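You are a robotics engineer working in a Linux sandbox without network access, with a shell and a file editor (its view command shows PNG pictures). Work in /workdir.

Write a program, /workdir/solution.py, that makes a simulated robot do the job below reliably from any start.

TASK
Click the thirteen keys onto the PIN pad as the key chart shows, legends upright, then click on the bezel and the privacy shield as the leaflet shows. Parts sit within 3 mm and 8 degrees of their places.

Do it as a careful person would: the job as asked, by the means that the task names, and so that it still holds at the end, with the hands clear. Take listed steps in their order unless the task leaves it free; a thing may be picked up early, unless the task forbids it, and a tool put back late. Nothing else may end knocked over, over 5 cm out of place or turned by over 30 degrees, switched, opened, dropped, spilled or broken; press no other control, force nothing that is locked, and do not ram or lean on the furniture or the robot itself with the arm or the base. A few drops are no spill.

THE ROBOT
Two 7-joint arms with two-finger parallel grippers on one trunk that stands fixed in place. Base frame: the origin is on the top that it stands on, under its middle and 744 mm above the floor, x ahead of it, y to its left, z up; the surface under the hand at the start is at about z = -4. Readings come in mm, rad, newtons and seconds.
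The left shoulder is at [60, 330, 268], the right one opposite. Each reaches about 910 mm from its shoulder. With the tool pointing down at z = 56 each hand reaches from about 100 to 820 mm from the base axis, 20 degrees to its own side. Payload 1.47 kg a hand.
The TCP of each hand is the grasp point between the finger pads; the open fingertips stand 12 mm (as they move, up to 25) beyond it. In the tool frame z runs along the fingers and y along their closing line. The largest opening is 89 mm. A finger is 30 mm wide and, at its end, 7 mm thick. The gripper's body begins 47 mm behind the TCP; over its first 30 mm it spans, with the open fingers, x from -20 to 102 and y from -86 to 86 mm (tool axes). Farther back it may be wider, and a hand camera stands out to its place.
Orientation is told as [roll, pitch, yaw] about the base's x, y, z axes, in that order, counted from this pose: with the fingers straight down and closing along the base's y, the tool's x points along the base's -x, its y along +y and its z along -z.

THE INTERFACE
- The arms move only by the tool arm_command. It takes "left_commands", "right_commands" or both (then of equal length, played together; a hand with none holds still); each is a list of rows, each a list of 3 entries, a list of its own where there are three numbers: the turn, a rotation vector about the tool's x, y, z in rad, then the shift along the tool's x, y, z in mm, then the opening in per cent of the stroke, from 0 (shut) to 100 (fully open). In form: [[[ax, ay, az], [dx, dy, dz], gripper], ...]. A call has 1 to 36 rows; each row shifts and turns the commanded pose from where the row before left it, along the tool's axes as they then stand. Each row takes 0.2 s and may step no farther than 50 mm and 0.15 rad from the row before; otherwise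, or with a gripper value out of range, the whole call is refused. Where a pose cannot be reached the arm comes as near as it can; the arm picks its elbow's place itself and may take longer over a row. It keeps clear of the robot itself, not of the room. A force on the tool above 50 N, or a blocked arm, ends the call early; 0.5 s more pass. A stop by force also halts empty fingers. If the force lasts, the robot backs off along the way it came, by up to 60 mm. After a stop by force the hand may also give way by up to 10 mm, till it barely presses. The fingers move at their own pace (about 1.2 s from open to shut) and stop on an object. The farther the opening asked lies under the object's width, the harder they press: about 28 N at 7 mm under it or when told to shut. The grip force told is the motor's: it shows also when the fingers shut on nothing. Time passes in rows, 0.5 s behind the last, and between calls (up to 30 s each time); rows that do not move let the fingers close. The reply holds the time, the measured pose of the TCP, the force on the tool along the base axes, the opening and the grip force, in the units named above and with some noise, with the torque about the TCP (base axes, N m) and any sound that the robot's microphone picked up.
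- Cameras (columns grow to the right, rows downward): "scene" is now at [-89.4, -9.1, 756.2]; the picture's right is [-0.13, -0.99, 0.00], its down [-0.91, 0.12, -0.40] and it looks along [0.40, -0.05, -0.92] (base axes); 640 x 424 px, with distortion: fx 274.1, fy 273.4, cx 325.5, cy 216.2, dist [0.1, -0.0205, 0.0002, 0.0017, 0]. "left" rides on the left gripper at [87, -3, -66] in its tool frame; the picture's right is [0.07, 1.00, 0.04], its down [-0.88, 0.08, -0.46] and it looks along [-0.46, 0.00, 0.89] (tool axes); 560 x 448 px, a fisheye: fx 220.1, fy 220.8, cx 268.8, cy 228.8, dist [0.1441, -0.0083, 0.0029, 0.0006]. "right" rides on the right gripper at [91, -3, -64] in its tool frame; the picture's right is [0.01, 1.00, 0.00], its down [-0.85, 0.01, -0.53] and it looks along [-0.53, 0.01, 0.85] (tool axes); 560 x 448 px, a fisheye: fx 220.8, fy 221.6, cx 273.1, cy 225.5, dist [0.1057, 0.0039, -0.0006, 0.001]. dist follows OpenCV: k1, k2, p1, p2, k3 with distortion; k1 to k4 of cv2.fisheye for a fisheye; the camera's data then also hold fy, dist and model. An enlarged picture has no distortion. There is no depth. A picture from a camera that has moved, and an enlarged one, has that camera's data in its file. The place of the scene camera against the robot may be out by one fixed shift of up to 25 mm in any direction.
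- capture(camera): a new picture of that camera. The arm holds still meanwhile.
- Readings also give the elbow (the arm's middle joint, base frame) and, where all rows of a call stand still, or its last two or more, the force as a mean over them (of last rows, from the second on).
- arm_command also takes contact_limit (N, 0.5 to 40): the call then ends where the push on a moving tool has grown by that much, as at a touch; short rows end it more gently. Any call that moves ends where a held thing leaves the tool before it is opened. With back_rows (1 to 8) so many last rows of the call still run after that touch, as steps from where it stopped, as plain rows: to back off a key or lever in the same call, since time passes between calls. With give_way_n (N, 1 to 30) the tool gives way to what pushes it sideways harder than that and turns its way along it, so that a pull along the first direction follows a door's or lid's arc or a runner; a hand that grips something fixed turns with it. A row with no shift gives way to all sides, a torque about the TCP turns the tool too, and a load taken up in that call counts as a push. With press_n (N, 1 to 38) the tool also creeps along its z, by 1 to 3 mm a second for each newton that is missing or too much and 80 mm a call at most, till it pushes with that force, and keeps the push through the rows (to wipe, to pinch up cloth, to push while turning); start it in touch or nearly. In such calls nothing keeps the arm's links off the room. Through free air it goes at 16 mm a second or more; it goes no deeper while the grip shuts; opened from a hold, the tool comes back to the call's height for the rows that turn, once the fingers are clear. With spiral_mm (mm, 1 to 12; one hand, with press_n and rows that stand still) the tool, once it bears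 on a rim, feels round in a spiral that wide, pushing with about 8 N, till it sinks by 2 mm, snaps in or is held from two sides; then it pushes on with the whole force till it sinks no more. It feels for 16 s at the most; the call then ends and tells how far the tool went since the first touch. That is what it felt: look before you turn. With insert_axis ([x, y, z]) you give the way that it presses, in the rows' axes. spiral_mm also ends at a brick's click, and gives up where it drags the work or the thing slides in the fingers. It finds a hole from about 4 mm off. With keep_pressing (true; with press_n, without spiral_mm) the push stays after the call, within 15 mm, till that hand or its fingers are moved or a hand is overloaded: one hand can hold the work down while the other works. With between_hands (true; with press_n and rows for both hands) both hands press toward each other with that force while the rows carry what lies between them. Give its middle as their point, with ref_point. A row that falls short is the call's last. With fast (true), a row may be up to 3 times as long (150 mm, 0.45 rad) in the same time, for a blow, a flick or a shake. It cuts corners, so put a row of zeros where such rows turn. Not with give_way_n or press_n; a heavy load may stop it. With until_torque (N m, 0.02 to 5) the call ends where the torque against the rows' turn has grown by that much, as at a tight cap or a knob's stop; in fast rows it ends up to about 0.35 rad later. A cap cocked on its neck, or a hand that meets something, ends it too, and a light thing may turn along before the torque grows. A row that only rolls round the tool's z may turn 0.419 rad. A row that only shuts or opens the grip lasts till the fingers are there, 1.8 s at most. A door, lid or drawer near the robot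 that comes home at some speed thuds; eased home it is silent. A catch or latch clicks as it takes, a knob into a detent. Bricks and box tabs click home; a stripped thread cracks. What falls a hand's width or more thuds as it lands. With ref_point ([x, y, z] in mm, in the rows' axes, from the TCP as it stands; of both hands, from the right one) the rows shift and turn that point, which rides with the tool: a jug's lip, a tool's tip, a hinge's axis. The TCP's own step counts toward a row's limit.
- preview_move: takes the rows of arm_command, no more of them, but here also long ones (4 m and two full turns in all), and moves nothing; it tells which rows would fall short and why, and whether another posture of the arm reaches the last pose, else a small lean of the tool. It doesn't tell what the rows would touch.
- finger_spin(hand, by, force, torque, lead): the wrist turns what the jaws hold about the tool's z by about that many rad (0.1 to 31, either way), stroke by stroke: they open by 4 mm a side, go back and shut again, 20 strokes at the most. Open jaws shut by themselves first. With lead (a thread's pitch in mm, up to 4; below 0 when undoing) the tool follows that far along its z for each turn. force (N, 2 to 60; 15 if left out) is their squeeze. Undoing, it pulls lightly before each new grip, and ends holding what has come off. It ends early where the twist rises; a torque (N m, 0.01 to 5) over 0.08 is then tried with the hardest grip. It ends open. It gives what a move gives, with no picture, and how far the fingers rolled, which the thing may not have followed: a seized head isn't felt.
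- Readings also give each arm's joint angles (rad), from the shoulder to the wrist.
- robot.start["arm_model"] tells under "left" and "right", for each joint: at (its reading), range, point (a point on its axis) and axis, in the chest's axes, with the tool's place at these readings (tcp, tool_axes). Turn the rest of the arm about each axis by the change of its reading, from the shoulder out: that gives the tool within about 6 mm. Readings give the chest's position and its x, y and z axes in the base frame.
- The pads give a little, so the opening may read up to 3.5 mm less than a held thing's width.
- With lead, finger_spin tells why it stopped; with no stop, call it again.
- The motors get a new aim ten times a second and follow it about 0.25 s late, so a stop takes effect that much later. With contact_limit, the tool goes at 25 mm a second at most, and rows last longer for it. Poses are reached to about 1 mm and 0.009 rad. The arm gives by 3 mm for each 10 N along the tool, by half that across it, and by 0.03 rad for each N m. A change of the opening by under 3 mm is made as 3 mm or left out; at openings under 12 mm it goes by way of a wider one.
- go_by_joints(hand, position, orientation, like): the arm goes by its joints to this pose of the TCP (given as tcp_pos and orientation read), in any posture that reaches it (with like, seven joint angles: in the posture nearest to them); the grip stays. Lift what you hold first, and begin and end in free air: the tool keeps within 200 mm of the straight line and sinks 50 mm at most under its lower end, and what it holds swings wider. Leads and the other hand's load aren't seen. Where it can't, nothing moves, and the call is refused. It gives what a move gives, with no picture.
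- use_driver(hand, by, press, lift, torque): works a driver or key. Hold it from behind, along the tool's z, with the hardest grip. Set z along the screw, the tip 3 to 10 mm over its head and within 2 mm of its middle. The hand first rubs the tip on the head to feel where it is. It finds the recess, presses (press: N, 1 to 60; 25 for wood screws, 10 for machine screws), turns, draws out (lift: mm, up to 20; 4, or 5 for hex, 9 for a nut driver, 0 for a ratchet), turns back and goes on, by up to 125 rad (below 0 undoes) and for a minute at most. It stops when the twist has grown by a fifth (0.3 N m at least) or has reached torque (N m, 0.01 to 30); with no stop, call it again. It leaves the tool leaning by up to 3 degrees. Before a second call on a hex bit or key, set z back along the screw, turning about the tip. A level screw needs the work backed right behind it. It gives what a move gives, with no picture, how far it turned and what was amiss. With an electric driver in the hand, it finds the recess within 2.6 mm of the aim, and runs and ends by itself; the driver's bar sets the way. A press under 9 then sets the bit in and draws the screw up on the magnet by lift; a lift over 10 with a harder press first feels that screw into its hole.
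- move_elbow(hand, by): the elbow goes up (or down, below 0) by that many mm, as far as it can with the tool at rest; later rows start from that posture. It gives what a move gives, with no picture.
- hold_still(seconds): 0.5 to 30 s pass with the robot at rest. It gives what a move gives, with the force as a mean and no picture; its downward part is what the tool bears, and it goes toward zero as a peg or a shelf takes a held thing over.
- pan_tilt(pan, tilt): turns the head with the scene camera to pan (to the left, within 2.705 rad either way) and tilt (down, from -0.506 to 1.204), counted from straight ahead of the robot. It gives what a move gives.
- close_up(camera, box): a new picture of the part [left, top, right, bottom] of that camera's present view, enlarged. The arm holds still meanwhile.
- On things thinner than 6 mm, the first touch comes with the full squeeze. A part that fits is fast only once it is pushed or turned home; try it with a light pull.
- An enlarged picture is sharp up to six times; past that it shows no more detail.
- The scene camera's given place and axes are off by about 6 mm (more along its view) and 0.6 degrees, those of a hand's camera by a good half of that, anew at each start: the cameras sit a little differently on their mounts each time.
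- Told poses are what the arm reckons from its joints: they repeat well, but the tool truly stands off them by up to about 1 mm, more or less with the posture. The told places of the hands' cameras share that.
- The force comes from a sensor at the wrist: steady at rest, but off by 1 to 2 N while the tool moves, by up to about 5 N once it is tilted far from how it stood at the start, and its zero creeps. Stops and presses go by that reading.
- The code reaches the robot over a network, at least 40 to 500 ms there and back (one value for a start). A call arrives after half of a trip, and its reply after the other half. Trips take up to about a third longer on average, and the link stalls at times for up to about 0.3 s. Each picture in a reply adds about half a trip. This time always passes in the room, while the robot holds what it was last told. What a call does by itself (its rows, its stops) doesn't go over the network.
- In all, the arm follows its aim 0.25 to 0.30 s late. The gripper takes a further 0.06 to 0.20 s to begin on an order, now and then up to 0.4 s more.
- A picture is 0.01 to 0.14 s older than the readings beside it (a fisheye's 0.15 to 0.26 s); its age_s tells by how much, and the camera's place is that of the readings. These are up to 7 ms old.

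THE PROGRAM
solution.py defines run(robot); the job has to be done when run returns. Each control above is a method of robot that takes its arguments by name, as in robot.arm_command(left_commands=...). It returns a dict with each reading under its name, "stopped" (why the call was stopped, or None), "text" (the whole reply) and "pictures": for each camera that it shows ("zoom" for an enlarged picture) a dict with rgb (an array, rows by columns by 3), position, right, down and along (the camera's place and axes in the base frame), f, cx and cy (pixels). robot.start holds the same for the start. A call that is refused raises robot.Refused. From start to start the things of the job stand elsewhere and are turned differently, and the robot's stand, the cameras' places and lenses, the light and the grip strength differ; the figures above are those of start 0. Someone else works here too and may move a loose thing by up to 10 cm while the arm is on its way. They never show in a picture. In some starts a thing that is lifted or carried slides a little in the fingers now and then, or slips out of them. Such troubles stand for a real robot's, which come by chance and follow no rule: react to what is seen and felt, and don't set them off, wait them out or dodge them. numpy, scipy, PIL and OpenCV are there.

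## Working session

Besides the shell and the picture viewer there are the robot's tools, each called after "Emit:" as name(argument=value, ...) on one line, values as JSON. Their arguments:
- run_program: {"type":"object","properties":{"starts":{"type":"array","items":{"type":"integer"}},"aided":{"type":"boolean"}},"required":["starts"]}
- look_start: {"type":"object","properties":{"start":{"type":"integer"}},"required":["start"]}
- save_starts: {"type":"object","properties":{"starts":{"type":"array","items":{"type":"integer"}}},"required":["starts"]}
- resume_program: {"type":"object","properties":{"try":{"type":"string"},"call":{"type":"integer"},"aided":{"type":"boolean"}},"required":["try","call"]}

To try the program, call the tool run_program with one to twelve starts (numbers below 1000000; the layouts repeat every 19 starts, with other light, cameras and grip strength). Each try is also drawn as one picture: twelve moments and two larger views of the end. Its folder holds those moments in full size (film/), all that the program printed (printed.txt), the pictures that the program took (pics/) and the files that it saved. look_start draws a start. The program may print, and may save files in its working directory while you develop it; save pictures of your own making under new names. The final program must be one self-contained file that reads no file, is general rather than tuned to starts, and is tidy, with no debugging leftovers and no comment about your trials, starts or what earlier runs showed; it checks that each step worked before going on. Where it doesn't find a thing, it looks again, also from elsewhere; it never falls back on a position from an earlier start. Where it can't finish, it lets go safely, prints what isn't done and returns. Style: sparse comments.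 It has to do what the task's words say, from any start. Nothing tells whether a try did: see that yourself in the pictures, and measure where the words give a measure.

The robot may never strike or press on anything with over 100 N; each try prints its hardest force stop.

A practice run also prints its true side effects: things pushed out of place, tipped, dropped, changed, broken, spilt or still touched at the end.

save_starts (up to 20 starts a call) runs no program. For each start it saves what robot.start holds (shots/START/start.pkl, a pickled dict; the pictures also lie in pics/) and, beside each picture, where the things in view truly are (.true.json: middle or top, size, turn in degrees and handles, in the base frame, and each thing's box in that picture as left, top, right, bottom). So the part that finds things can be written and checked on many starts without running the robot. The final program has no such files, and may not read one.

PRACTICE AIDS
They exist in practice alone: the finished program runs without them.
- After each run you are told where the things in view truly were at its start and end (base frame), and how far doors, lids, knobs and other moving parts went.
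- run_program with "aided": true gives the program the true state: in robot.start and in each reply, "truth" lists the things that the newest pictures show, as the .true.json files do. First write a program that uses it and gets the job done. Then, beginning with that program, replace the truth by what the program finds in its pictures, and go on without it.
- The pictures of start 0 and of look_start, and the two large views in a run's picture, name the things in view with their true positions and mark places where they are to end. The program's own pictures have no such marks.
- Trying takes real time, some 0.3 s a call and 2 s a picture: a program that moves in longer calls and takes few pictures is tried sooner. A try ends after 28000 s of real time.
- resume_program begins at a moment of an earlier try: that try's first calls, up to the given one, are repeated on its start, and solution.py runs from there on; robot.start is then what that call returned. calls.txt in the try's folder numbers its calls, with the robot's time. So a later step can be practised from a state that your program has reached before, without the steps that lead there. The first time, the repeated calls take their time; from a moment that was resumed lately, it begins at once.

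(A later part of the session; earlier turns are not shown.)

View /workdir/runs/007_start0/film.png

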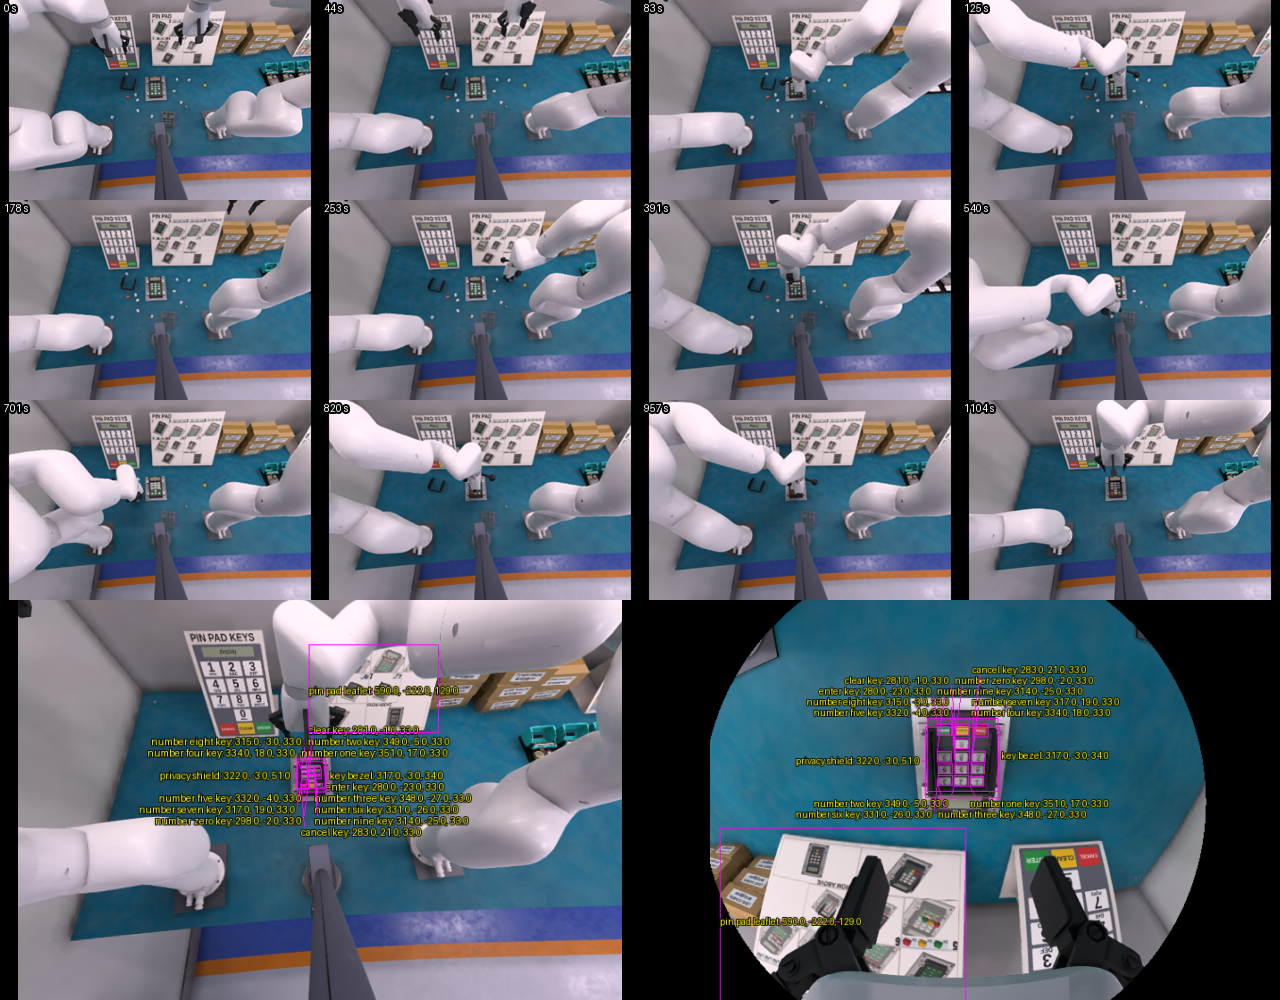

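```bash
cd /workdir && ls && wc -l src/*.py && cat src/a_head.py src/b_vision.py | cut -c1-220
```

```text
build.py
cal0r.npy
fitpad.py
geo.py
kin.py
legends.npy
lib0.py
mkleg.py
mont.py
orth.py
pf2.py
pfit.py
pics
rec.py
runs
shots
show.py
sol.py
solution.py
src
st.py
start0
t2.py
t3.py
t4.py
t5.py
t6.py
tri1.py
tv.py
  179 src/a_head.py
  170 src/b_vision.py
  130 src/c_room.py
  122 src/d_arm.py
  173 src/e_hand.py
   62 src/f_parts.py
  398 src/g_job.py
 1234 total
"""Assembles the PIN pad: thirteen keys, then the bezel, then the privacy shield. Lengths in mm, angles in rad."""
import base64
import itertools
import zlib

import cv2
import numpy as np
from scipy import ndimage
from scipy.optimize import least_squares
from scipy.spatial import ConvexHull
from scipy.spatial.transform import Rotation

# The key chart in the leaflet's order: name -> (column, row), rows counting toward the display.
CHART = {'1': (-1, 2), '2': (0, 2), '3': (1, 2), '4': (-1, 1), '5': (0, 1), '6': (1, 1),
         '7': (-1, 0), '8': (0, 0), '9': (1, 0), '0': (0, -1),
         'CANCEL': (-1, -2), 'CLEAR': (0, -2), 'ENTER': (1, -2)}
SLOTS = {name: (22. * i, 17. * j) for name, (i, j) in CHART.items()}
PAD_HEIGHT = 30.
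KEY_HEIGHT = 11.

# One-bit drawings of the legends in the chart's order, 96 x 64 px for 14.4 x 9.6 mm.
LEGEND_BITS = '''
@@LEGENDS@@
'''

UP = np.array([0., 0., 1.])
TOOL_DOWN = np.diag([-1., 1., -1.])


class Setback(Exception):
    """A step did not work; it may work when tried afresh."""


# ---------------------------------------------------------------- geometry

def turn(vector):
    return cv2.Rodrigues(np.array(vector, float))[0]


def turn_vector(matrix):
    return Rotation.from_matrix(matrix).as_rotvec()


def wrap(angle):
    return (angle + np.pi) % (2 * np.pi) - np.pi


def unit(vectors):
    return vectors / (np.linalg.norm(vectors, axis=-1, keepdims=True) + 1e-12)


def circle(radius, count=12):
    angles = np.arange(count) * 2 * np.pi / count
    return radius * np.stack([np.cos(angles), np.sin(angles), 0 * angles], 1)


def box(x0, x1, y0, y1, z0, z1):
    return list(itertools.product((x0, x1), (y0, y1), (z0, z1)))


class Pose:
    def __init__(self, p=(0, 0, 0), R=np.eye(3)):
        self.p, self.R = np.array(p, float), R

    @staticmethod
    def flat(p, yaw):
        return Pose(p, turn(UP * yaw))

    def __matmul__(self, other):
        return Pose(self(other.p), self.R @ other.R)

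    def __call__(self, points):
        return np.asarray(points, float) @ self.R.T + self.p

    def inverse(self):
        return Pose(-self.R.T @ self.p, self.R.T)

    def shifted(self, by):
        return Pose(self.p + by, self.R)

    def at_height(self, z):
        return Pose([*self.p[:2], z], self.R)

    def distance(self, other):
        return np.linalg.norm(self.p[:2] - other.p[:2])

    def angle(self, other):
        return np.linalg.norm(turn_vector(self.R.T @ other.R))

    @property
    def yaw(self):
        return np.arctan2(-self.R[0, 1], self.R[1, 1])


class Solid:
    """A convex body, given by its corners."""

    def __init__(self, corners):
        self.corners = np.array(corners, float)
        planes = np.unique(ConvexHull(self.corners).equations.round(6), axis=0)
        self.normals, self.offsets = planes[:, :3], planes[:, 3]

    def distance(self, points):
        beyond = points @ self.normals.T + self.offsets
        return beyond.max(1)

    def hides(self, points, eye):
        slope = unit(eye - points) @ self.normals.T + 1e-12
        reach = -(points @ self.normals.T + self.offsets + .1) / slope
        return np.where(slope < 0, reach, 0).max(1).clip(0) < np.where(slope > 0, reach, 1e9).min(1)


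class Shape:
    """A part in its own frame: the edges that a camera sees and the solids that it is made of."""

    def __init__(self, edges, solids, step):
        points, tangents = [], []
        for a, b in np.array(edges, float):
            count = max(2, int(np.linalg.norm(b - a) / step))
            points += [a + (b - a) * (k + .5) / count for k in range(count)]
            tangents += [unit(b - a)] * count
        self.points, self.tangents = np.array(points), np.array(tangents)
        self.solids = [Solid(corners) for corners in solids]
        self.radius = np.hypot(*self.points[:, :2].T).max()

    def seen_from(self, eye):
        shown = ~np.any([solid.hides(self.points, eye) for solid in self.solids], 0)
        return self.points[shown], self.tangents[shown]

    def distance(self, points):
        return np.min([solid.distance(points) for solid in self.solids], 0)


def outline(x, y, z, half_x, half_y, corner):
    return ([((x - half_x + corner, y + s * half_y, z), (x + half_x - corner, y + s * half_y, z)) for s in (-1, 1)]
            + [((x + s * half_x, y - half_y + corner, z), (x + s * half_x, y + half_y - corner, z)) for s in (-1, 1)])


def pad_shape():
    edges, solids = outline(0, 0, 0, 33, 43, 2), []
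    for x, y in SLOTS.values():
        edges += outline(x, y, .5, 6, 4.5, .5)
        solids.append(box(x - 3.5, x + 3.5, y - 2.2, y + 2.2, 0, 6))
    return Shape(edges, solids, 2.5)


def key_shape():
    edges = outline(0, 0, KEY_HEIGHT, 7.8, 5.3, 1.5) + outline(0, 0, .7, 10, 7, 1.5)
    body = box(-8.5, 8.5, -6, 6, 1.4, KEY_HEIGHT - 1) + box(-7.8, 7.8, -5.3, 5.3, 1.4, KEY_HEIGHT)
    return Shape(edges, [body, box(-10, 10, -7, 7, 0, .7)], .8)


def bezel_shape():
    edges = outline(0, 2, 6, 42, 50, 5) + outline(0, 2, 0, 42, 50, 5)
    for x, y in SLOTS.values():
        edges += outline(x, y, 6, 8.9, 6.4, 2)
    rim = [(0, 6), (0, 16), (1.4, 16), (3, 13), (3, 6)]
    solids = [box(-42, 42, -48, 52, 0, 6), [(x, 45 + d, z) for d, z in rim for x in (-37, 37)]]
    edges += [((-33, 45 + d, z), (33, 45 + d, z)) for d, z in rim]
    for s in (-1, 1):
        edges += [((s * (35 + d), -32, z), (s * (35 + d), 43, z)) for d, z in rim]
        solids.append([(s * (35 + d), y, z) for d, z in rim for y in (-34, 48)])
    return Shape(edges, solids, 3.5)


def shield_shape():
    side = [(-44, 0), (-44, 16), (-14, 36), (34.5, 36), (44.5, 16), (44.5, 0)]
    edges = [((-37, y, z), (37, y, z)) for y in (41.6, 44.5) for z in (0, 14.8)]
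    solids = [box(-39, 39, 41.6, 44.5, 0, 14.8)]
    for s in (-1, 1):
        faces = (s * 38.25, s * 41.3)
        edges += [((x, *side[k - 1]), (x, *side[k])) for x in faces for k in range(6)]
        solids += [[(x, *corner) for x in faces for corner in side], box(s * 34, s * 38.25, -44, -41, 0, 12)]
    return Shape(edges, solids, 2.5)


PAD, KEY, BEZEL, SHIELD = pad_shape(), key_shape(), bezel_shape(), shield_shape()


# ---------------------------------------------------------------- pictures

class View:
    """A hand camera's picture; mount is the camera's shift and turn against its told place."""

    def __init__(self, picture, mount):
        axes = np.stack([picture['right'], picture['down'], picture['along']], 1)
        self.picture, self.rgb = picture, picture['rgb']
        self.eye = picture['position'] + axes @ mount[:3]
        self.axes = axes @ turn(mount[3:])

    def project(self, points):
        lens = self.picture
        x, y, z = np.moveaxis((points - self.eye) @ self.axes, -1, 0)
        if lens.get('model') == 'fisheye':
            radius = np.hypot(x, y) + 1e-9
            angle = np.arctan2(radius, z)
            scale = angle * np.polyval([*lens['dist'][::-1], 1], np.minimum(angle, 1.3) ** 2) / radius
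        else:
            scale = 1 / np.maximum(z, 1e-3)
        return np.stack([lens['f'] * x * scale + lens['cx'], lens.get('fy', lens['f']) * y * scale + lens['cy']], -1)

    def shows(self, pixels, border=0):
        size = np.array(self.rgb.shape[1::-1])
        return ((pixels >= border) & (pixels <= size - 1 - border)).all(-1)

    def sample(self, pixels, image=None):
        pixels = np.clip(pixels, -9, 9999).astype(np.float32)
        return cv2.remap(self.rgb if image is None else image, pixels, None, cv2.INTER_LINEAR,
                         borderMode=cv2.BORDER_REPLICATE)

    def pixel_size(self, point):
        return np.linalg.norm(point - self.eye) / self.picture['f']

    def flat(self, grid):
        """The picture as it falls on a grid of points, and which of them it covers."""
        pixels = self.project(grid)
        coarser = np.linalg.norm(grid[0, 1] - grid[0, 0]) / self.pixel_size(np.r_[self.eye[:2], grid[0, 0, 2]])
        image = self.rgb.astype(np.float32)
        return self.sample(pixels, blur(image, .4 * coarser) if coarser > 1.5 else image), self.shows(pixels)


def blur(image, sigma):
    return cv2.GaussianBlur(np.asarray(image, np.float32), (0, 0), sigma)


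def plane_grid(pose, half_x, half_y, step):
    x, y = np.meshgrid(*[np.arange(-round(half / step), round(half / step) + 1) * step for half in (half_x, half_y)])
    return pose(np.stack([x, y, 0 * x], -1))


def peaks(response, threshold, spacing):
    rows, columns = np.nonzero((response > threshold) & (response == ndimage.maximum_filter(response, spacing)))
    return sorted(zip(rows, columns), key=lambda cell: -response[cell])


def search_shape(view, shape, centre, reach, yaws, step=1.5, count=3):
    """The level poses near centre in which the shape's edges agree best with those of the picture."""
    margin = int(shape.radius * 1.7 / step) + 2
    grid = plane_grid(Pose(centre), reach + margin * step, reach + margin * step, step)
    image, shown = view.flat(grid)
    image = blur(np.sqrt(image + 10), .6)
    slope = cv2.Sobel(image, -1, 1, 0) + 1j * cv2.Sobel(image, -1, 0, 1)
    doubled = -(slope ** 2).sum(-1) * shown
    doubled = blur(np.dstack([doubled.real, doubled.imag]), .6)
    field = doubled / (np.linalg.norm(doubled, axis=-1, keepdims=True) + 12)
    results = []
    for yaw in yaws:
        pose = Pose.flat(centre, yaw)
        points, tangents = shape.seen_from(pose.inverse()(view.eye))
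        rays = pose(np.stack([points, points + tangents])) - view.eye
        a, b = (view.eye + rays * (centre[2] - view.eye[2]) / rays[..., 2:] - centre)[..., :2]
        angle = 2 * np.arctan2(*(b - a).T[::-1])
        column, row = np.clip(np.round(a / step).astype(int) + margin, 0, 2 * margin).T
        template = np.zeros((2 * margin + 1, 2 * margin + 1, 2), np.float32)
        np.add.at(template, (row, column), np.stack([np.cos(angle), np.sin(angle)], 1) / len(points))
        _, score, _, (u, v) = cv2.minMaxLoc(cv2.matchTemplate(field, template, cv2.TM_CCORR))
        results.append((score, Pose.flat(grid[v + margin, u + margin], yaw)))
    best = []
    for score, pose in sorted(results, key=lambda result: -result[0]):
        if len(best) < count and all(pose.angle(other) > .25 for _, other in best):
            best.append((score, pose))
    return best


def find_edges(view, image, points, tangents, reach):
    """For each point the strongest edge across its tangent within reach pixels: pixel, normal and validity."""
    pixels = view.project(points)
    along = unit(view.project(points + .1 * tangents) - pixels)
    across = along[:, ::-1] * [-1, 1]
    steps = np.arange(-round(2 * reach) - 2, round(2 * reach) + 3) / 2
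    line = pixels[:, None] + steps[:, None] * across[:, None]
    profile = np.mean([view.sample(line + k * along[:, None], image) for k in (-3, -1.5, 0, 1.5, 3)], 0)
    strength = np.linalg.norm(profile[:, 4:] - profile[:, :-4], axis=2)
    index = strength[:, 1:-1].argmax(1) + 1
    before, peak, after = (strength[np.arange(len(index)), index + k] for k in (-1, 0, 1))
    offset = steps[index + 2] + np.clip(.25 * (before - after) / np.minimum(before - 2 * peak + after, -1e-6), -.5, .5)
    valid = (peak > 5) & (peak >= before) & (peak >= after) & view.shows(pixels, reach + 3)
    return pixels + offset[:, None] * across, across, valid


def fit_shape(view, shape, guess, reach, height_doubt, tilt_doubt=1e-4):
    """Refines a pose that is right within reach. Gives the share of the edges that were found, and the pose."""
    def pose_of(x):
        return Pose(guess.p + x[:3], turn(x[3:]) @ guess.R)

    image = blur(view.rgb, .7)
    size = view.pixel_size(guess.p)
    doubt = np.array([10, 10, height_doubt, tilt_doubt, tilt_doubt, .3])
    x = np.zeros(6)
    for span in np.geomspace(max(reach / size, 2.5), 2.5, 5):
        pose = pose_of(x)
        points, tangents = shape.seen_from(pose.inverse()(view.eye))
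        found, normals, valid = find_edges(view, image, pose(points), tangents @ pose.R.T, span)

        def misfit(x):
            return ((view.project(pose_of(x)(points)) - found) * normals).sum(1)[valid]

        def residuals(x):
            error = misfit(x)
            return np.r_[error / (1 + (4 * error / span) ** 2) ** .38, x / doubt]

        x = least_squares(residuals, x, x_scale='jac', max_nfev=12).x
    return (abs(misfit(x)) < max(1., .25 / size)).sum() / len(points), pose_of(x)


def locate_shape(view, shape, centre, reach, yaws=np.radians(range(0, 360, 4)), height_doubt=5., tilt_doubt=1e-4):
    fits = [fit_shape(view, shape, guess, 3, height_doubt, tilt_doubt)
            for _, guess in search_shape(view, shape, centre, reach, yaws)]
    return max(fits, key=lambda fit: fit[0])


def legend_drawings():
    bits = np.unpackbits(np.frombuffer(zlib.decompress(base64.b64decode(LEGEND_BITS)), np.uint8))
    drawings = {}
    for name, ink in zip(CHART, bits.reshape(len(CHART), 64, 96)):
        ink = blur(ink[::-1], 1.7)[1:-1, 3:-3]
        drawings[name] = cv2.resize(ink if name in ('CANCEL', 'ENTER') else -ink, (45, 31), interpolation=cv2.INTER_AREA)
    return drawings


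LEGENDS = legend_drawings()


def match_legends(view, key, reach, turns, names):
    """For each name the best likeness and pose of that key, within reach and the turns of the given pose."""
    top = key @ Pose(UP * KEY_HEIGHT)
    grey = blur(cv2.cvtColor(view.rgb, cv2.COLOR_RGB2GRAY), max(.3, .2 / view.pixel_size(top.p)))
    grid = plane_grid(Pose(), reach + 6.6, reach + 4.5, .3)
    best = {name: (-1., key) for name in names}
    for angle in turns:
        face = top @ Pose.flat((0, 0, 0), angle)
        patch = view.sample(view.project(face(grid)), grey)
        for name in names:
            _, score, _, (u, v) = cv2.minMaxLoc(cv2.matchTemplate(patch, LEGENDS[name], cv2.TM_CCOEFF_NORMED))
            if score > best[name][0] and patch[v:v + 31, u:u + 45].std() > 2:
                best[name] = score, face @ Pose(grid[v + 15, u + 22] - UP * KEY_HEIGHT)
    return best


def read_key(view, key, reach, turns=np.radians(range(0, 360, 8)), names=CHART):
    """Likeness, name and pose of the key that stands near the given pose."""
    rough = match_legends(view, key, reach, turns, names)
    readings = []
    for name in sorted(rough, key=lambda name: -rough[name][0])[:3]:
        score, pose = match_legends(view, rough[name][1], .9, np.radians(range(-6, 7)), [name])[name]
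        readings.append((score, name, pose))
    return max(readings, key=lambda reading: reading[0])
```

```bash
cd /workdir && cat src/c_room.py src/d_arm.py
```

```text
# ---------------------------------------------------------------- the room

def tint(rgb):
    level = np.log(rgb + 12.)
    return level - level.mean(-1, keepdims=True)


def mat_tint(views):
    """The tint of the bench's mat, which fills most of the space before the robot."""
    grid = plane_grid(Pose((260, 0, 0)), 150, 350, 8)
    tints = np.vstack([tint(image[shown]) for image, shown in (view.flat(grid) for view in views)])
    strength = np.linalg.norm(tints, axis=1)
    return np.median(tints[strength > np.median(strength)], 0)


def is_mat(image, colour):
    tints = tint(image)
    return (tints @ colour > .5 * colour @ colour) & (unit(tints) @ unit(colour) > .85)


def oddness(view, colour, grid):
    """How unlike the mat around it each grid point looks, 0 to 1; 2 where the view tells nothing."""
    image, shown = view.flat(grid)
    mat = (is_mat(image, colour) & shown)[..., None] * np.ones(3)
    sigma = 18 / np.linalg.norm(grid[0, 1] - grid[0, 0])
    ground = (blur(image * mat, sigma) + 1e-4) / (blur(mat, sigma) + 1e-6)
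    difference = (image - ground) / np.linalg.norm(ground, axis=-1, keepdims=True)
    difference -= .3 * (difference * unit(ground)).sum(-1, keepdims=True) * unit(ground)
    steep = unit(view.eye - grid)[..., 2] > .6
    return np.where(shown & steep, np.clip(np.linalg.norm(difference, axis=-1) / .3 - .3, 0, 1), 2)


def leaning_board(width):
    return Solid([(x, s * width / 2, z) for s in (-1, 1) for x, z in ((0, 0), (132, 268), (145, 268), (193, 0))])


# The fixture's plate, the housing, the display and the clamps.
PAD_BULK = [Solid(box(*extent)) for extent in ((-67, 67, -71, 109, -30, -22), (-42, 42, -54, 92, -30, 0),
                                               (-42, 42, 53, 92, 0, 10), (-59, 59, -39, -17, -30, -6),
                                               (-59, 59, 53, 76, -30, -6))]


class Room:
    """The fixed surroundings, read from where the pictures show the bench's mat."""
    STEP = 2.5

    def __init__(self, sights, table):
        self.table = table
        self.grid = plane_grid(Pose((380, 0, table)), 450, 850, self.STEP)
        self.votes = sum(is_mat(image, colour) & shown
                         for view, colour in sights for image, shown in [view.flat(self.grid)])
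        self.solids, self.walls = [], []
        self.clutter_distance = self.open = None

    def cells(self, points):
        columns, rows = np.round((points[:, :2] - self.grid[0, 0, :2]) / self.STEP).astype(int).T
        return rows.clip(0, self.grid.shape[0] - 1), columns.clip(0, self.grid.shape[1] - 1)

    def depth(self, mask):
        return self.STEP * cv2.distanceTransform(mask.astype(np.uint8), cv2.DIST_L2, 5)

    def covered(self, solid, pose, margin):
        points = pose.inverse()(self.grid.reshape(-1, 3) + UP)
        return solid.distance(points).reshape(self.votes.shape) < margin

    def pad_sites(self):
        """Places where something as wide as the pad's fixture hides the mat, the most central first."""
        depth = blur(self.depth(cv2.medianBlur((self.votes < 2).astype(np.uint8), 15)), 4)
        sites = [self.grid[cell] for cell in peaks(depth, 35, 31)]
        return sorted(sites, key=lambda site: np.linalg.norm(site - self.grid.mean((0, 1))))

    def find_board(self, width, taken):
        mat = np.where(taken, 0, np.minimum(self.votes, 2) - 1).astype(np.float32)
        fits = []
        for yaw in np.radians(np.arange(-44, 45)):
            x, y, _ = np.moveaxis(plane_grid(Pose.flat((0, 0, 0), -yaw), 280, 280, self.STEP), -1, 0)
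            inside = width / 2 - abs(y)
            zones = [(1, (x < 0) & (x > -12) & (inside > 0)), (-1, (x >= 0) & (x < 12) & (inside > 0)),
                     (.5, (x > 0) & (x < 30) & (inside <= 0) & (inside > -10)),
                     (-.5, (x > 0) & (x < 30) & (inside > 0) & (inside < 10)), (-2, (x > 0) & (x < 180) & (inside > 0))]
            score = cv2.filter2D(mat, -1, sum(weight * zone / zone.sum() for weight, zone in zones) / 5)
            _, best, _, (u, v) = cv2.minMaxLoc(score)
            fits.append((best, Pose.flat(self.grid[v, u], yaw)))
        return max(fits, key=lambda fit: fit[0])

    def find_wall(self, side):
        """The line where the mat ends to one side, as outward normal and distance."""
        labels, _ = ndimage.label(self.depth(self.votes > 0) > 6)
        points = self.grid[(labels == np.bincount(labels[labels > 0]).argmax()) & (self.grid[..., 0] > 50)]
        lines = []
        for yaw in np.radians(np.arange(-25, 25.1, .5)):
            normal = side * np.array([-np.sin(yaw), np.cos(yaw), 0])
            reach = points @ normal
            end = np.quantile(reach, .998)
            lines.append(((reach > end - 15).sum(), normal, end + 6))
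        return max(lines, key=lambda line: line[0])[1:]

    def furnish(self, pad):
        """Models the pad, the two leaning boards and the side walls; any other large thing counts as tall."""
        self.solids = [(solid, pad) for solid in PAD_BULK]
        known = self.covered(PAD_BULK[0], pad, 15)
        for width in (420, 210):
            score, pose = self.find_board(width, known & (self.votes < 2))
            #D print('board', width, round(score, 2), pose.p.round(), np.degrees(pose.yaw).round())
            if score > .7:
                self.solids.append((leaning_board(width + 8), pose @ Pose((-4, 0, 0))))
                known |= self.covered(*self.solids[-1], 10)
        self.walls = [self.find_wall(side) for side in (1, -1)]
        hidden = self.depth(self.depth((self.votes == 0) & ~known) < 15) < 15
        labels, _ = ndimage.label(hidden & (self.grid[..., 0] > 150))
        self.clutter_distance = self.depth((labels == 0) | (np.bincount(labels.ravel())[labels] < (120 / self.STEP) ** 2))
        x, y = self.grid[..., 0], abs(self.grid[..., 1])
        under_robot = ((x < 142) & (abs(y - 330) < 70)) | (np.hypot(x, y) < 62)
        in_reach = (x > 5) & (x < 600) & (y < 570) & (y < 400 + x)
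        self.open = in_reach & ~under_robot & (self.distance(self.grid.reshape(-1, 3) + UP).reshape(x.shape) > 3)

    def distance(self, points):
        clutter = np.hypot(self.clutter_distance[self.cells(points)], (points[:, 2] - self.table - 270).clip(0))
        return np.min([clutter] + [end - points @ normal for normal, end in self.walls]
                      + [solid.distance(pose.inverse()(points)) for solid, pose in self.solids], 0)

    def spots(self, sights):
        """Places where something may lie on the mat, the likeliest first."""
        ranked = np.sort([oddness(view, colour, self.grid + 5 * UP) for view, colour in sights], 0)
        least, second = ranked[0], ranked[:2][-1]
        odd = np.where((least > 1) | ~self.open, 0, np.where(second > 1, least, .7 * least + .3 * second))
        #D self.odd = odd
        return [self.grid[cell] for cell in peaks(blur(odd, 4 / self.STEP) - blur(odd, 12 / self.STEP), .07, 9)]


# ---------------------------------------------------------------- arms

FULL_OPENING = 88.8
NO_LOAD = np.zeros((0, 4))
SAFE_HEIGHT = 340.


def fingertip(gap):
    """How far the fingertips stand beyond the TCP at this opening."""
    return np.interp(gap, [0, 11, 25, 40, 53, 65, 77, 89], [24.4, 25.2, 25.1, 24.2, 22.5, 20.1, 16.7, 12.3])


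def beads(a, b, radius, count):
    """Spheres (x, y, z, radius) along a line."""
    return np.c_[np.linspace(a, b, count), np.full(count, radius)]


def carried(pose, spheres):
    return np.c_[pose(spheres[:, :3]), spheres[:, 3]]


def separation(a, b):
    return (np.linalg.norm(a[:, None, :3] - b[None, :, :3], axis=2) - a[:, 3:] - b[:, 3]).min()


def hand_spheres(gap):
    spheres = [beads((0, 0, -87), (0, 0, -240), 43, 6), beads((88, -9, -68), (88, 9, -68), 22, 2),
               beads((70, 0, -95), (45, 0, -125), 16, 3)]
    tip = fingertip(gap)
    for s in (-1, 1):
        for back, radius, count in ((3.5, 3.5, 7), (10, 3.5, 5), (17, 4, 5), (28, 8, 3), (42, 10, 2)):
            y = s * (gap / 2 + radius)
            spheres.append(beads((radius - 15, y, tip - back), (15 - radius, y, tip - back), radius, count))
        spheres.append(beads((0, s * (gap / 2 + 14), tip - 62), (0, s * (gap / 2 + 24), -70), 19, 3))
    return np.vstack(spheres)


MAST = np.vstack([beads((0, 0, 10), (0, 0, 50), 48, 2), beads((-90, 0, 95), (50, 0, 95), 24, 7),
                  beads((-13, 0, 110), (-125, 0, 740), 22, 20)])


class Arm:
    """One arm's kinematics and bulk."""

    def __init__(self, start, side):
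        model, chest = start['arm_model'][side], np.array(start['chest position'])
        self.side, self.sign = side, 1 if side == 'right' else -1
        self.rest, self.limits = np.array(model['at']), np.array(model['range'])
        self.points, self.axes = np.array(model['point']) + chest, unit(np.array(model['axis']))
        self.tool = Pose(model['tcp'] + chest, np.array(model['tool_axes']).T)
        self.base = self.points[0] * [1, 1, 0]

    def chain(self, joints):
        frame, points, axes = Pose(), [], []
        for point, axis, angle in zip(self.points, self.axes, joints - self.rest):
            points.append(frame(point))
            axes.append(frame.R @ axis)
            R = turn(axis * angle)
            frame = frame @ Pose(point - R @ point, R)
        return np.array(points), np.array(axes), frame @ self.tool

    def step(self, joints, pose, slack=1.):
        """The joints at a nearby pose by the least motion, as the controller goes; None close to a limit."""
        for _ in range(6):
            points, axes, tool = self.chain(joints)
            error = np.r_[pose.p - tool.p, turn_vector(pose.R @ tool.R.T)]
            if np.linalg.norm(error[:3]) < 1 and np.linalg.norm(error[3:]) < .005:
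                room = np.minimum(joints - self.limits[:, 0], self.limits[:, 1] - joints)
                safe = (room > slack * np.array([.4, .3, .4, .1, .8, .3, .6])).all() and joints[3] > .4 + .35 * slack
                return joints if safe else None
            jacobian = np.vstack([np.cross(axes, tool.p - points).T, axes.T])
            change = jacobian.T @ np.linalg.solve(jacobian @ jacobian.T + 1e-6 * np.eye(6), error)
            if abs(change).max() > .5:
                break
            joints = joints + change
        return None

    def links(self, joints):
        """Spheres round the column, the upper arm and the forearm; the column's five come first."""
        points, axes, _ = self.chain(joints)
        shoulder, elbow, wrist = points[1], points[3], points[5]
        inward, outward = self.sign * 85 * axes[1], -self.sign * 85 * axes[3]
        upper, fore = shoulder + 135 * axes[2], wrist - 200 * axes[4]
        return np.vstack([beads(self.base + 20 * UP, self.base + 190 * UP, 50, 5),
                          beads(shoulder, upper, 50, 3), beads(shoulder + inward, upper + inward, 52, 3),
                          beads(upper, elbow - outward / 2, 52, 4), beads(elbow + outward, fore + .8 * outward, 52, 3),
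                          beads(fore, wrist, 48, 4), beads(wrist - 35 * axes[5], wrist + 35 * axes[5], 45, 2)])

    def bearing(self, point):
        return np.arctan2(*(point - self.base)[1::-1])

    def facing_out(self, point, twist=0.):
        """The tool upright at the point, its camera away from the column: the middle of the wrist's range."""
        return Pose(point, turn(UP * (self.bearing(point) + np.pi + twist)) @ TOOL_DOWN)

    def twist(self, pose):
        return wrap(pose.yaw - self.bearing(pose.p) - np.pi)

    def posture(self, pose):
        """The joints at this pose with the elbow on top, or None."""
        joints = np.array([self.sign * self.bearing(pose.p), -.2, 0, 2.3, 0, 1, -self.sign * self.twist(pose)])
        for between in self.sweep(self.chain(joints)[2], pose, 45):
            joints = self.step(joints, between)
            if joints is None:
                break
        return joints

    def sweep(self, a, b, stride=35.):
        """Poses from a to b along an arc round the column, the wrist keeping within its range."""
        def polar(pose):
            lean = turn_vector(turn(-UP * pose.yaw) @ pose.R @ TOOL_DOWN)
            return np.r_[np.hypot(*(pose.p - self.base)[:2]), self.bearing(pose.p), pose.p[2], self.twist(pose), lean]

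        start, end = polar(a), polar(b)
        change = end - start
        length = np.linalg.norm(change[:3] * [1, max(start[0], end[0]), 1])
        angle = abs(change[1] + change[3]) + np.linalg.norm(change[4:])
        return [Pose(self.base + [r * np.cos(bearing), r * np.sin(bearing), z],
                     turn(UP * (bearing + np.pi + twist)) @ turn(lean) @ TOOL_DOWN)
                for r, bearing, z, twist, *lean in np.linspace(start, end, int(max(length / stride, angle / .14)) + 2)[1:]]
```

```bash
cd /workdir && cat src/e_hand.py src/f_parts.py
```

```text
class Hand(Arm):
    """Moves one arm clear of everything known and takes its camera's pictures."""

    def __init__(self, job, side):
        super().__init__(job.state, side)
        self.job, self.other = job, None
        self.opening = FULL_OPENING
        self.load = NO_LOAD
        self.lens = job.state['pictures'][side]
        self.mount = np.zeros(6)
        told = View(self.lens, self.mount)
        self.camera = self.pose.inverse() @ Pose(told.eye, told.axes)
        self.mat = None
        self.parks = []
        self.pad_by_yaw = {}

    def read(self, name):
        return np.array(self.job.state[f'{self.side}_{name}'], float)

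    @property
    def pose(self):
        return Pose(self.read('tcp_pos'), Rotation.from_euler('xyz', self.read('orientation')).as_matrix() @ TOOL_DOWN)

    @property
    def joints(self):
        return self.read('joint angles')

    def bulk(self, joints):
        return np.vstack([self.links(joints), carried(self.chain(joints)[2], hand_spheres(FULL_OPENING))])

    def clearance(self, joints, spheres, other, ignore=None):
        """The least distance to the room, the loose parts and the robot; spheres ride with the tool."""
        tool = self.chain(joints)[2]
        hand, links = carried(tool, spheres), self.links(joints)
        moving = np.vstack([hand, links[5:]])
        return min((self.job.room.distance(moving[:, :3]) - moving[:, 3]).min(), self.job.distance_to_parts(hand, ignore),
                   separation(moving, np.vstack([MAST, other])) - 8, separation(hand, links[:11]) - 8)

    def room_at(self, poses, opening, other=NO_LOAD, ignore=None):
        postures = [self.posture(pose) for pose in poses]
        if any(joints is None for joints in postures):
            return -np.inf
        return min(self.clearance(joints, hand_spheres(opening), other, ignore) for joints in postures)

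    def detours(self, target):
        here = self.pose
        yield [target]
        lowest = max(here.p[2], target.p[2])
        for z in [lowest] + [z for z in (190, 270, 370) if z > lowest + 30]:
            a, b = here.at_height(z), target.at_height(z)
            yield [a, b, target]
            for x, y in ((300, 0), (300, -self.sign * 150), (220, 0)):
                middle = np.array([x, y, z])
                yield [a, self.facing_out(middle, self.twist(a)), self.facing_out(middle, self.twist(b)), b, target]

    def routes(self, target):
        """Ways to the target that keep clear, the roomy ones first."""
        spheres = np.vstack([hand_spheres(self.opening), self.load])
        other = self.other.bulk(self.other.joints)
        at_start = self.clearance(self.joints, spheres, other)
        tight = []
        for corners in self.detours(target):
            poses = [pose for a, b in zip([self.pose] + corners, corners) for pose in self.sweep(a, b)]
            joints, rooms = self.joints, []
            for pose in poses:
                joints = self.step(joints, pose, slack=.6)
                rooms.append(-np.inf if joints is None else self.clearance(joints, spheres, other))
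                if rooms[-1] < min(0, at_start) - 3:
                    break
            else:
                if min(rooms) > min(20, at_start, rooms[-1]) - 3:
                    yield poses
                else:
                    tight.append((min(rooms), poses))
        yield from (poses for _, poses in sorted(tight, key=lambda route: -route[0]))

    def rows(self, poses):
        steps = [a.inverse() @ b for a, b in zip([self.pose] + poses, poses)]
        return [[turn_vector(s.R).tolist(), s.p.tolist(), min(100., 100 * self.opening / FULL_OPENING)] for s in steps]

    def permits(self, poses):
        """Whether the robot itself finds these poses in reach."""
        thinned = poses[::-(len(poses) // 36 + 1)][::-1]
        reply = self.job.robot.preview_move(**{f'{self.side}_commands': self.rows(thinned)})
        #D if 'fall short' in reply['text']: print('  preview:', reply['text'][:200])
        return 'fall short' not in reply['text']

    def play(self, poses, **options):
        """Goes through the poses; tells whether it got to the end."""
        rows = self.rows(poses)
        for first in range(0, len(rows), 36):
            if self.job.call('arm_command', **{f'{self.side}_commands': rows[first:first + 36]}, **options)['stopped']:
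                return False
        return True

    def try_go(self, target, then=()):
        """Travels to the target if there is a way there, and on through the poses in then."""
        for poses in itertools.islice(self.routes(target), 3):
            if self.permits(poses + list(then)):
                if not self.play(poses) or np.linalg.norm(self.pose.p - target.p) > 8:
                    raise Setback(f'the {self.side} arm was stopped on its way')
                return True
        return False

    def go(self, target):
        if not self.try_go(target):
            raise Setback(f'the {self.side} arm finds no way to {target.p.round()}')

    def shift(self, target, stride=20., **options):
        return self.play(self.sweep(self.pose, target, stride), **options)

    def feel(self, target, stride=4., force=5):
        """Moves until it touches something; tells whether it got to the target instead."""
        return self.shift(target, stride, contact_limit=force)

    def settle(self, target, within=.45):
        for _ in range(4):
            if abs(self.pose.p - target.p).max() < within and self.pose.angle(target) < .008:
                return
            self.feel(target)

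    def grip(self, opening):
        self.opening = opening
        self.play([self.pose])
        return float(self.read('finger_gap'))

    def straighten(self):
        """Rises over all that stands on the bench and takes the posture with the elbow on top."""
        if self.pose.p[2] < SAFE_HEIGHT - 5:
            self.shift(self.pose.at_height(SAFE_HEIGHT))
        pose = self.facing_out(self.pose.p)
        self.job.call('go_by_joints', hand=self.side, position=pose.p.tolist(), orientation=[0, 0, float(pose.yaw)],
                      like=self.posture(pose).tolist())

    def choose_parks(self):
        """Poses to wait in, with the arm's bulk there: one to its own side, one turned toward the middle."""
        self.parks = []
        for bearings, height in ((np.arange(-.2, 1, .1), 500), ([1., .8], 600)):
            poses = [self.facing_out(self.base + [reach * np.cos(a), self.sign * reach * np.sin(a), height])
                     for a in bearings for reach in (340, 420)]
            pose = max(poses, key=lambda pose: min(self.room_at([pose], FULL_OPENING), 25))
            if self.room_at([pose], FULL_OPENING) > 5 or not self.parks:
                self.parks.append((pose, self.bulk(self.posture(pose))))

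    def park(self, which=0):
        pose = self.parks[which][0]
        if np.linalg.norm(self.pose.p - pose.p) > 10:
            self.go(pose)

    def take_over(self, other_park=0):
        """Gets the other arm out of this one's way."""
        if other_park and self.pose.p[2] > SAFE_HEIGHT:
            self.park()
        self.other.park(other_park)

    def pad_for(self, yaw):
        """The pad as this hand's camera places it when the tool is turned like that."""
        return self.pad_by_yaw[min(self.pad_by_yaw, key=lambda known: abs(wrap(known - yaw)))]

    def capture(self):
        return self.job.call('capture', camera=self.side)['pictures'][self.side]

    def zoom(self, centre, radius):
        camera = self.pose @ self.camera
        view = View({**self.lens, 'position': camera.p, **dict(zip(('right', 'down', 'along'), camera.R.T))}, self.mount)
        pixels = view.project(centre + circle(radius))
        size = np.array(view.rgb.shape[1::-1])
        half = int(np.clip(np.ptp(pixels, axis=0).max() / 2, 45, size.min() / 2 - 2))
        middle = np.clip((pixels.min(0) + pixels.max(0)) / 2, half, size - half).astype(int)
        reply = self.job.call('close_up', camera=self.side, box=np.r_[middle - half, middle + half].tolist())
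        return View(reply['pictures']['zoom'], self.mount)


# ---------------------------------------------------------------- parts

class Grip:
    """The tool's pose in a part's frame, with the fingertips at the point bite."""

    def __init__(self, bite, yaw, width, pitch=0., slide=0.):
        R = turn(UP * yaw) @ turn((0, pitch, 0)) @ TOOL_DOWN
        fingers = np.array([slide - 6 * np.sign(pitch), 0, fingertip(width)])
        self.pose = Pose(bite + 3 * abs(pitch) * UP - R @ fingers, R)
        self.width, self.opening = width, min(width + 12, FULL_OPENING)
        self.upright = pitch == 0
        self.cost = 20 * abs(pitch) + abs(slide) / 2


class Part:
    """seat is its place in the pad's frame. It is clear of the pad at the height clear above that, about to
    engage at entry and engaged under engaged; it is pressed at the point crown with the fingers press_gap apart."""

    def __init__(self, name, shape, seat, bites, clear, entry, engaged, crown, press_gap):
        self.name, self.shape, self.seat = name, shape, Pose(seat)
        self.clear, self.entry, self.engaged = clear, entry, engaged
        self.crown, self.press_gap = np.array(crown, float), press_gap
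        self.grips = [Grip(np.array(bite, float), yaw + half_turn, width, pitch, slide)
                      for pitch, slide in [(0, 0), (0, 6), (0, -6)] + [(s * a, 0) for a in (.2, .35, .5) for s in (1, -1)]
                      for bite, yaw, width in bites for half_turn in (0, np.pi)]
        self.pose = None
        self.fitted = False

    def __str__(self):
        return f'key {self.name}' if self.shape is KEY else self.name

    def measure(self, view, guess, reach, height_doubt, tilt_doubt=1e-4):
        """Its pose if the view shows it near the guess, else None."""
        if self.shape is KEY:
            score, name, pose = read_key(view, guess, reach, np.radians([-8, 0, 8]))
            if name != self.name or score < .6:
                return None
            return fit_shape(view, KEY, pose, .5, height_doubt, tilt_doubt)[1] if height_doubt else pose
        yaws = guess.yaw + np.radians(range(-8, 9, 2))
        share, pose = locate_shape(view, self.shape, guess.p, reach, yaws, height_doubt or .5, tilt_doubt)
        return pose if share > .4 else None


def all_parts():
    keys = [Part(name, KEY, (*SLOTS[name], 1.3), [((0, 0, 7), 0, 12), ((0, 0, 7), np.pi / 2, 17)],
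                 clear=15, entry=7.5, engaged=4.6, crown=(0, 0, KEY_HEIGHT), press_gap=0) for name in CHART]
    bezel = Part('bezel', BEZEL, (0, 0, 0), [((0, 4, 8), np.pi / 2, 76)],
                 clear=22, entry=16, engaged=7, crown=(0, 3, 16), press_gap=65)
    shield = Part('shield', SHIELD, (0, 6.67, 6), [((0, 10, 22), np.pi / 2, 82.6)],
                  clear=22, entry=15, engaged=7, crown=(0, 6, 36), press_gap=72)
    return keys + [bezel, shield]


def backed(pose, by):
    return pose @ Pose((0, 0, -by))


def hover(pose, table):
    """Back along the fingers from a gripping pose, to where they and their load pass over everything loose."""
    return backed(pose, max(45, table + 115 - pose.p[2]))
```

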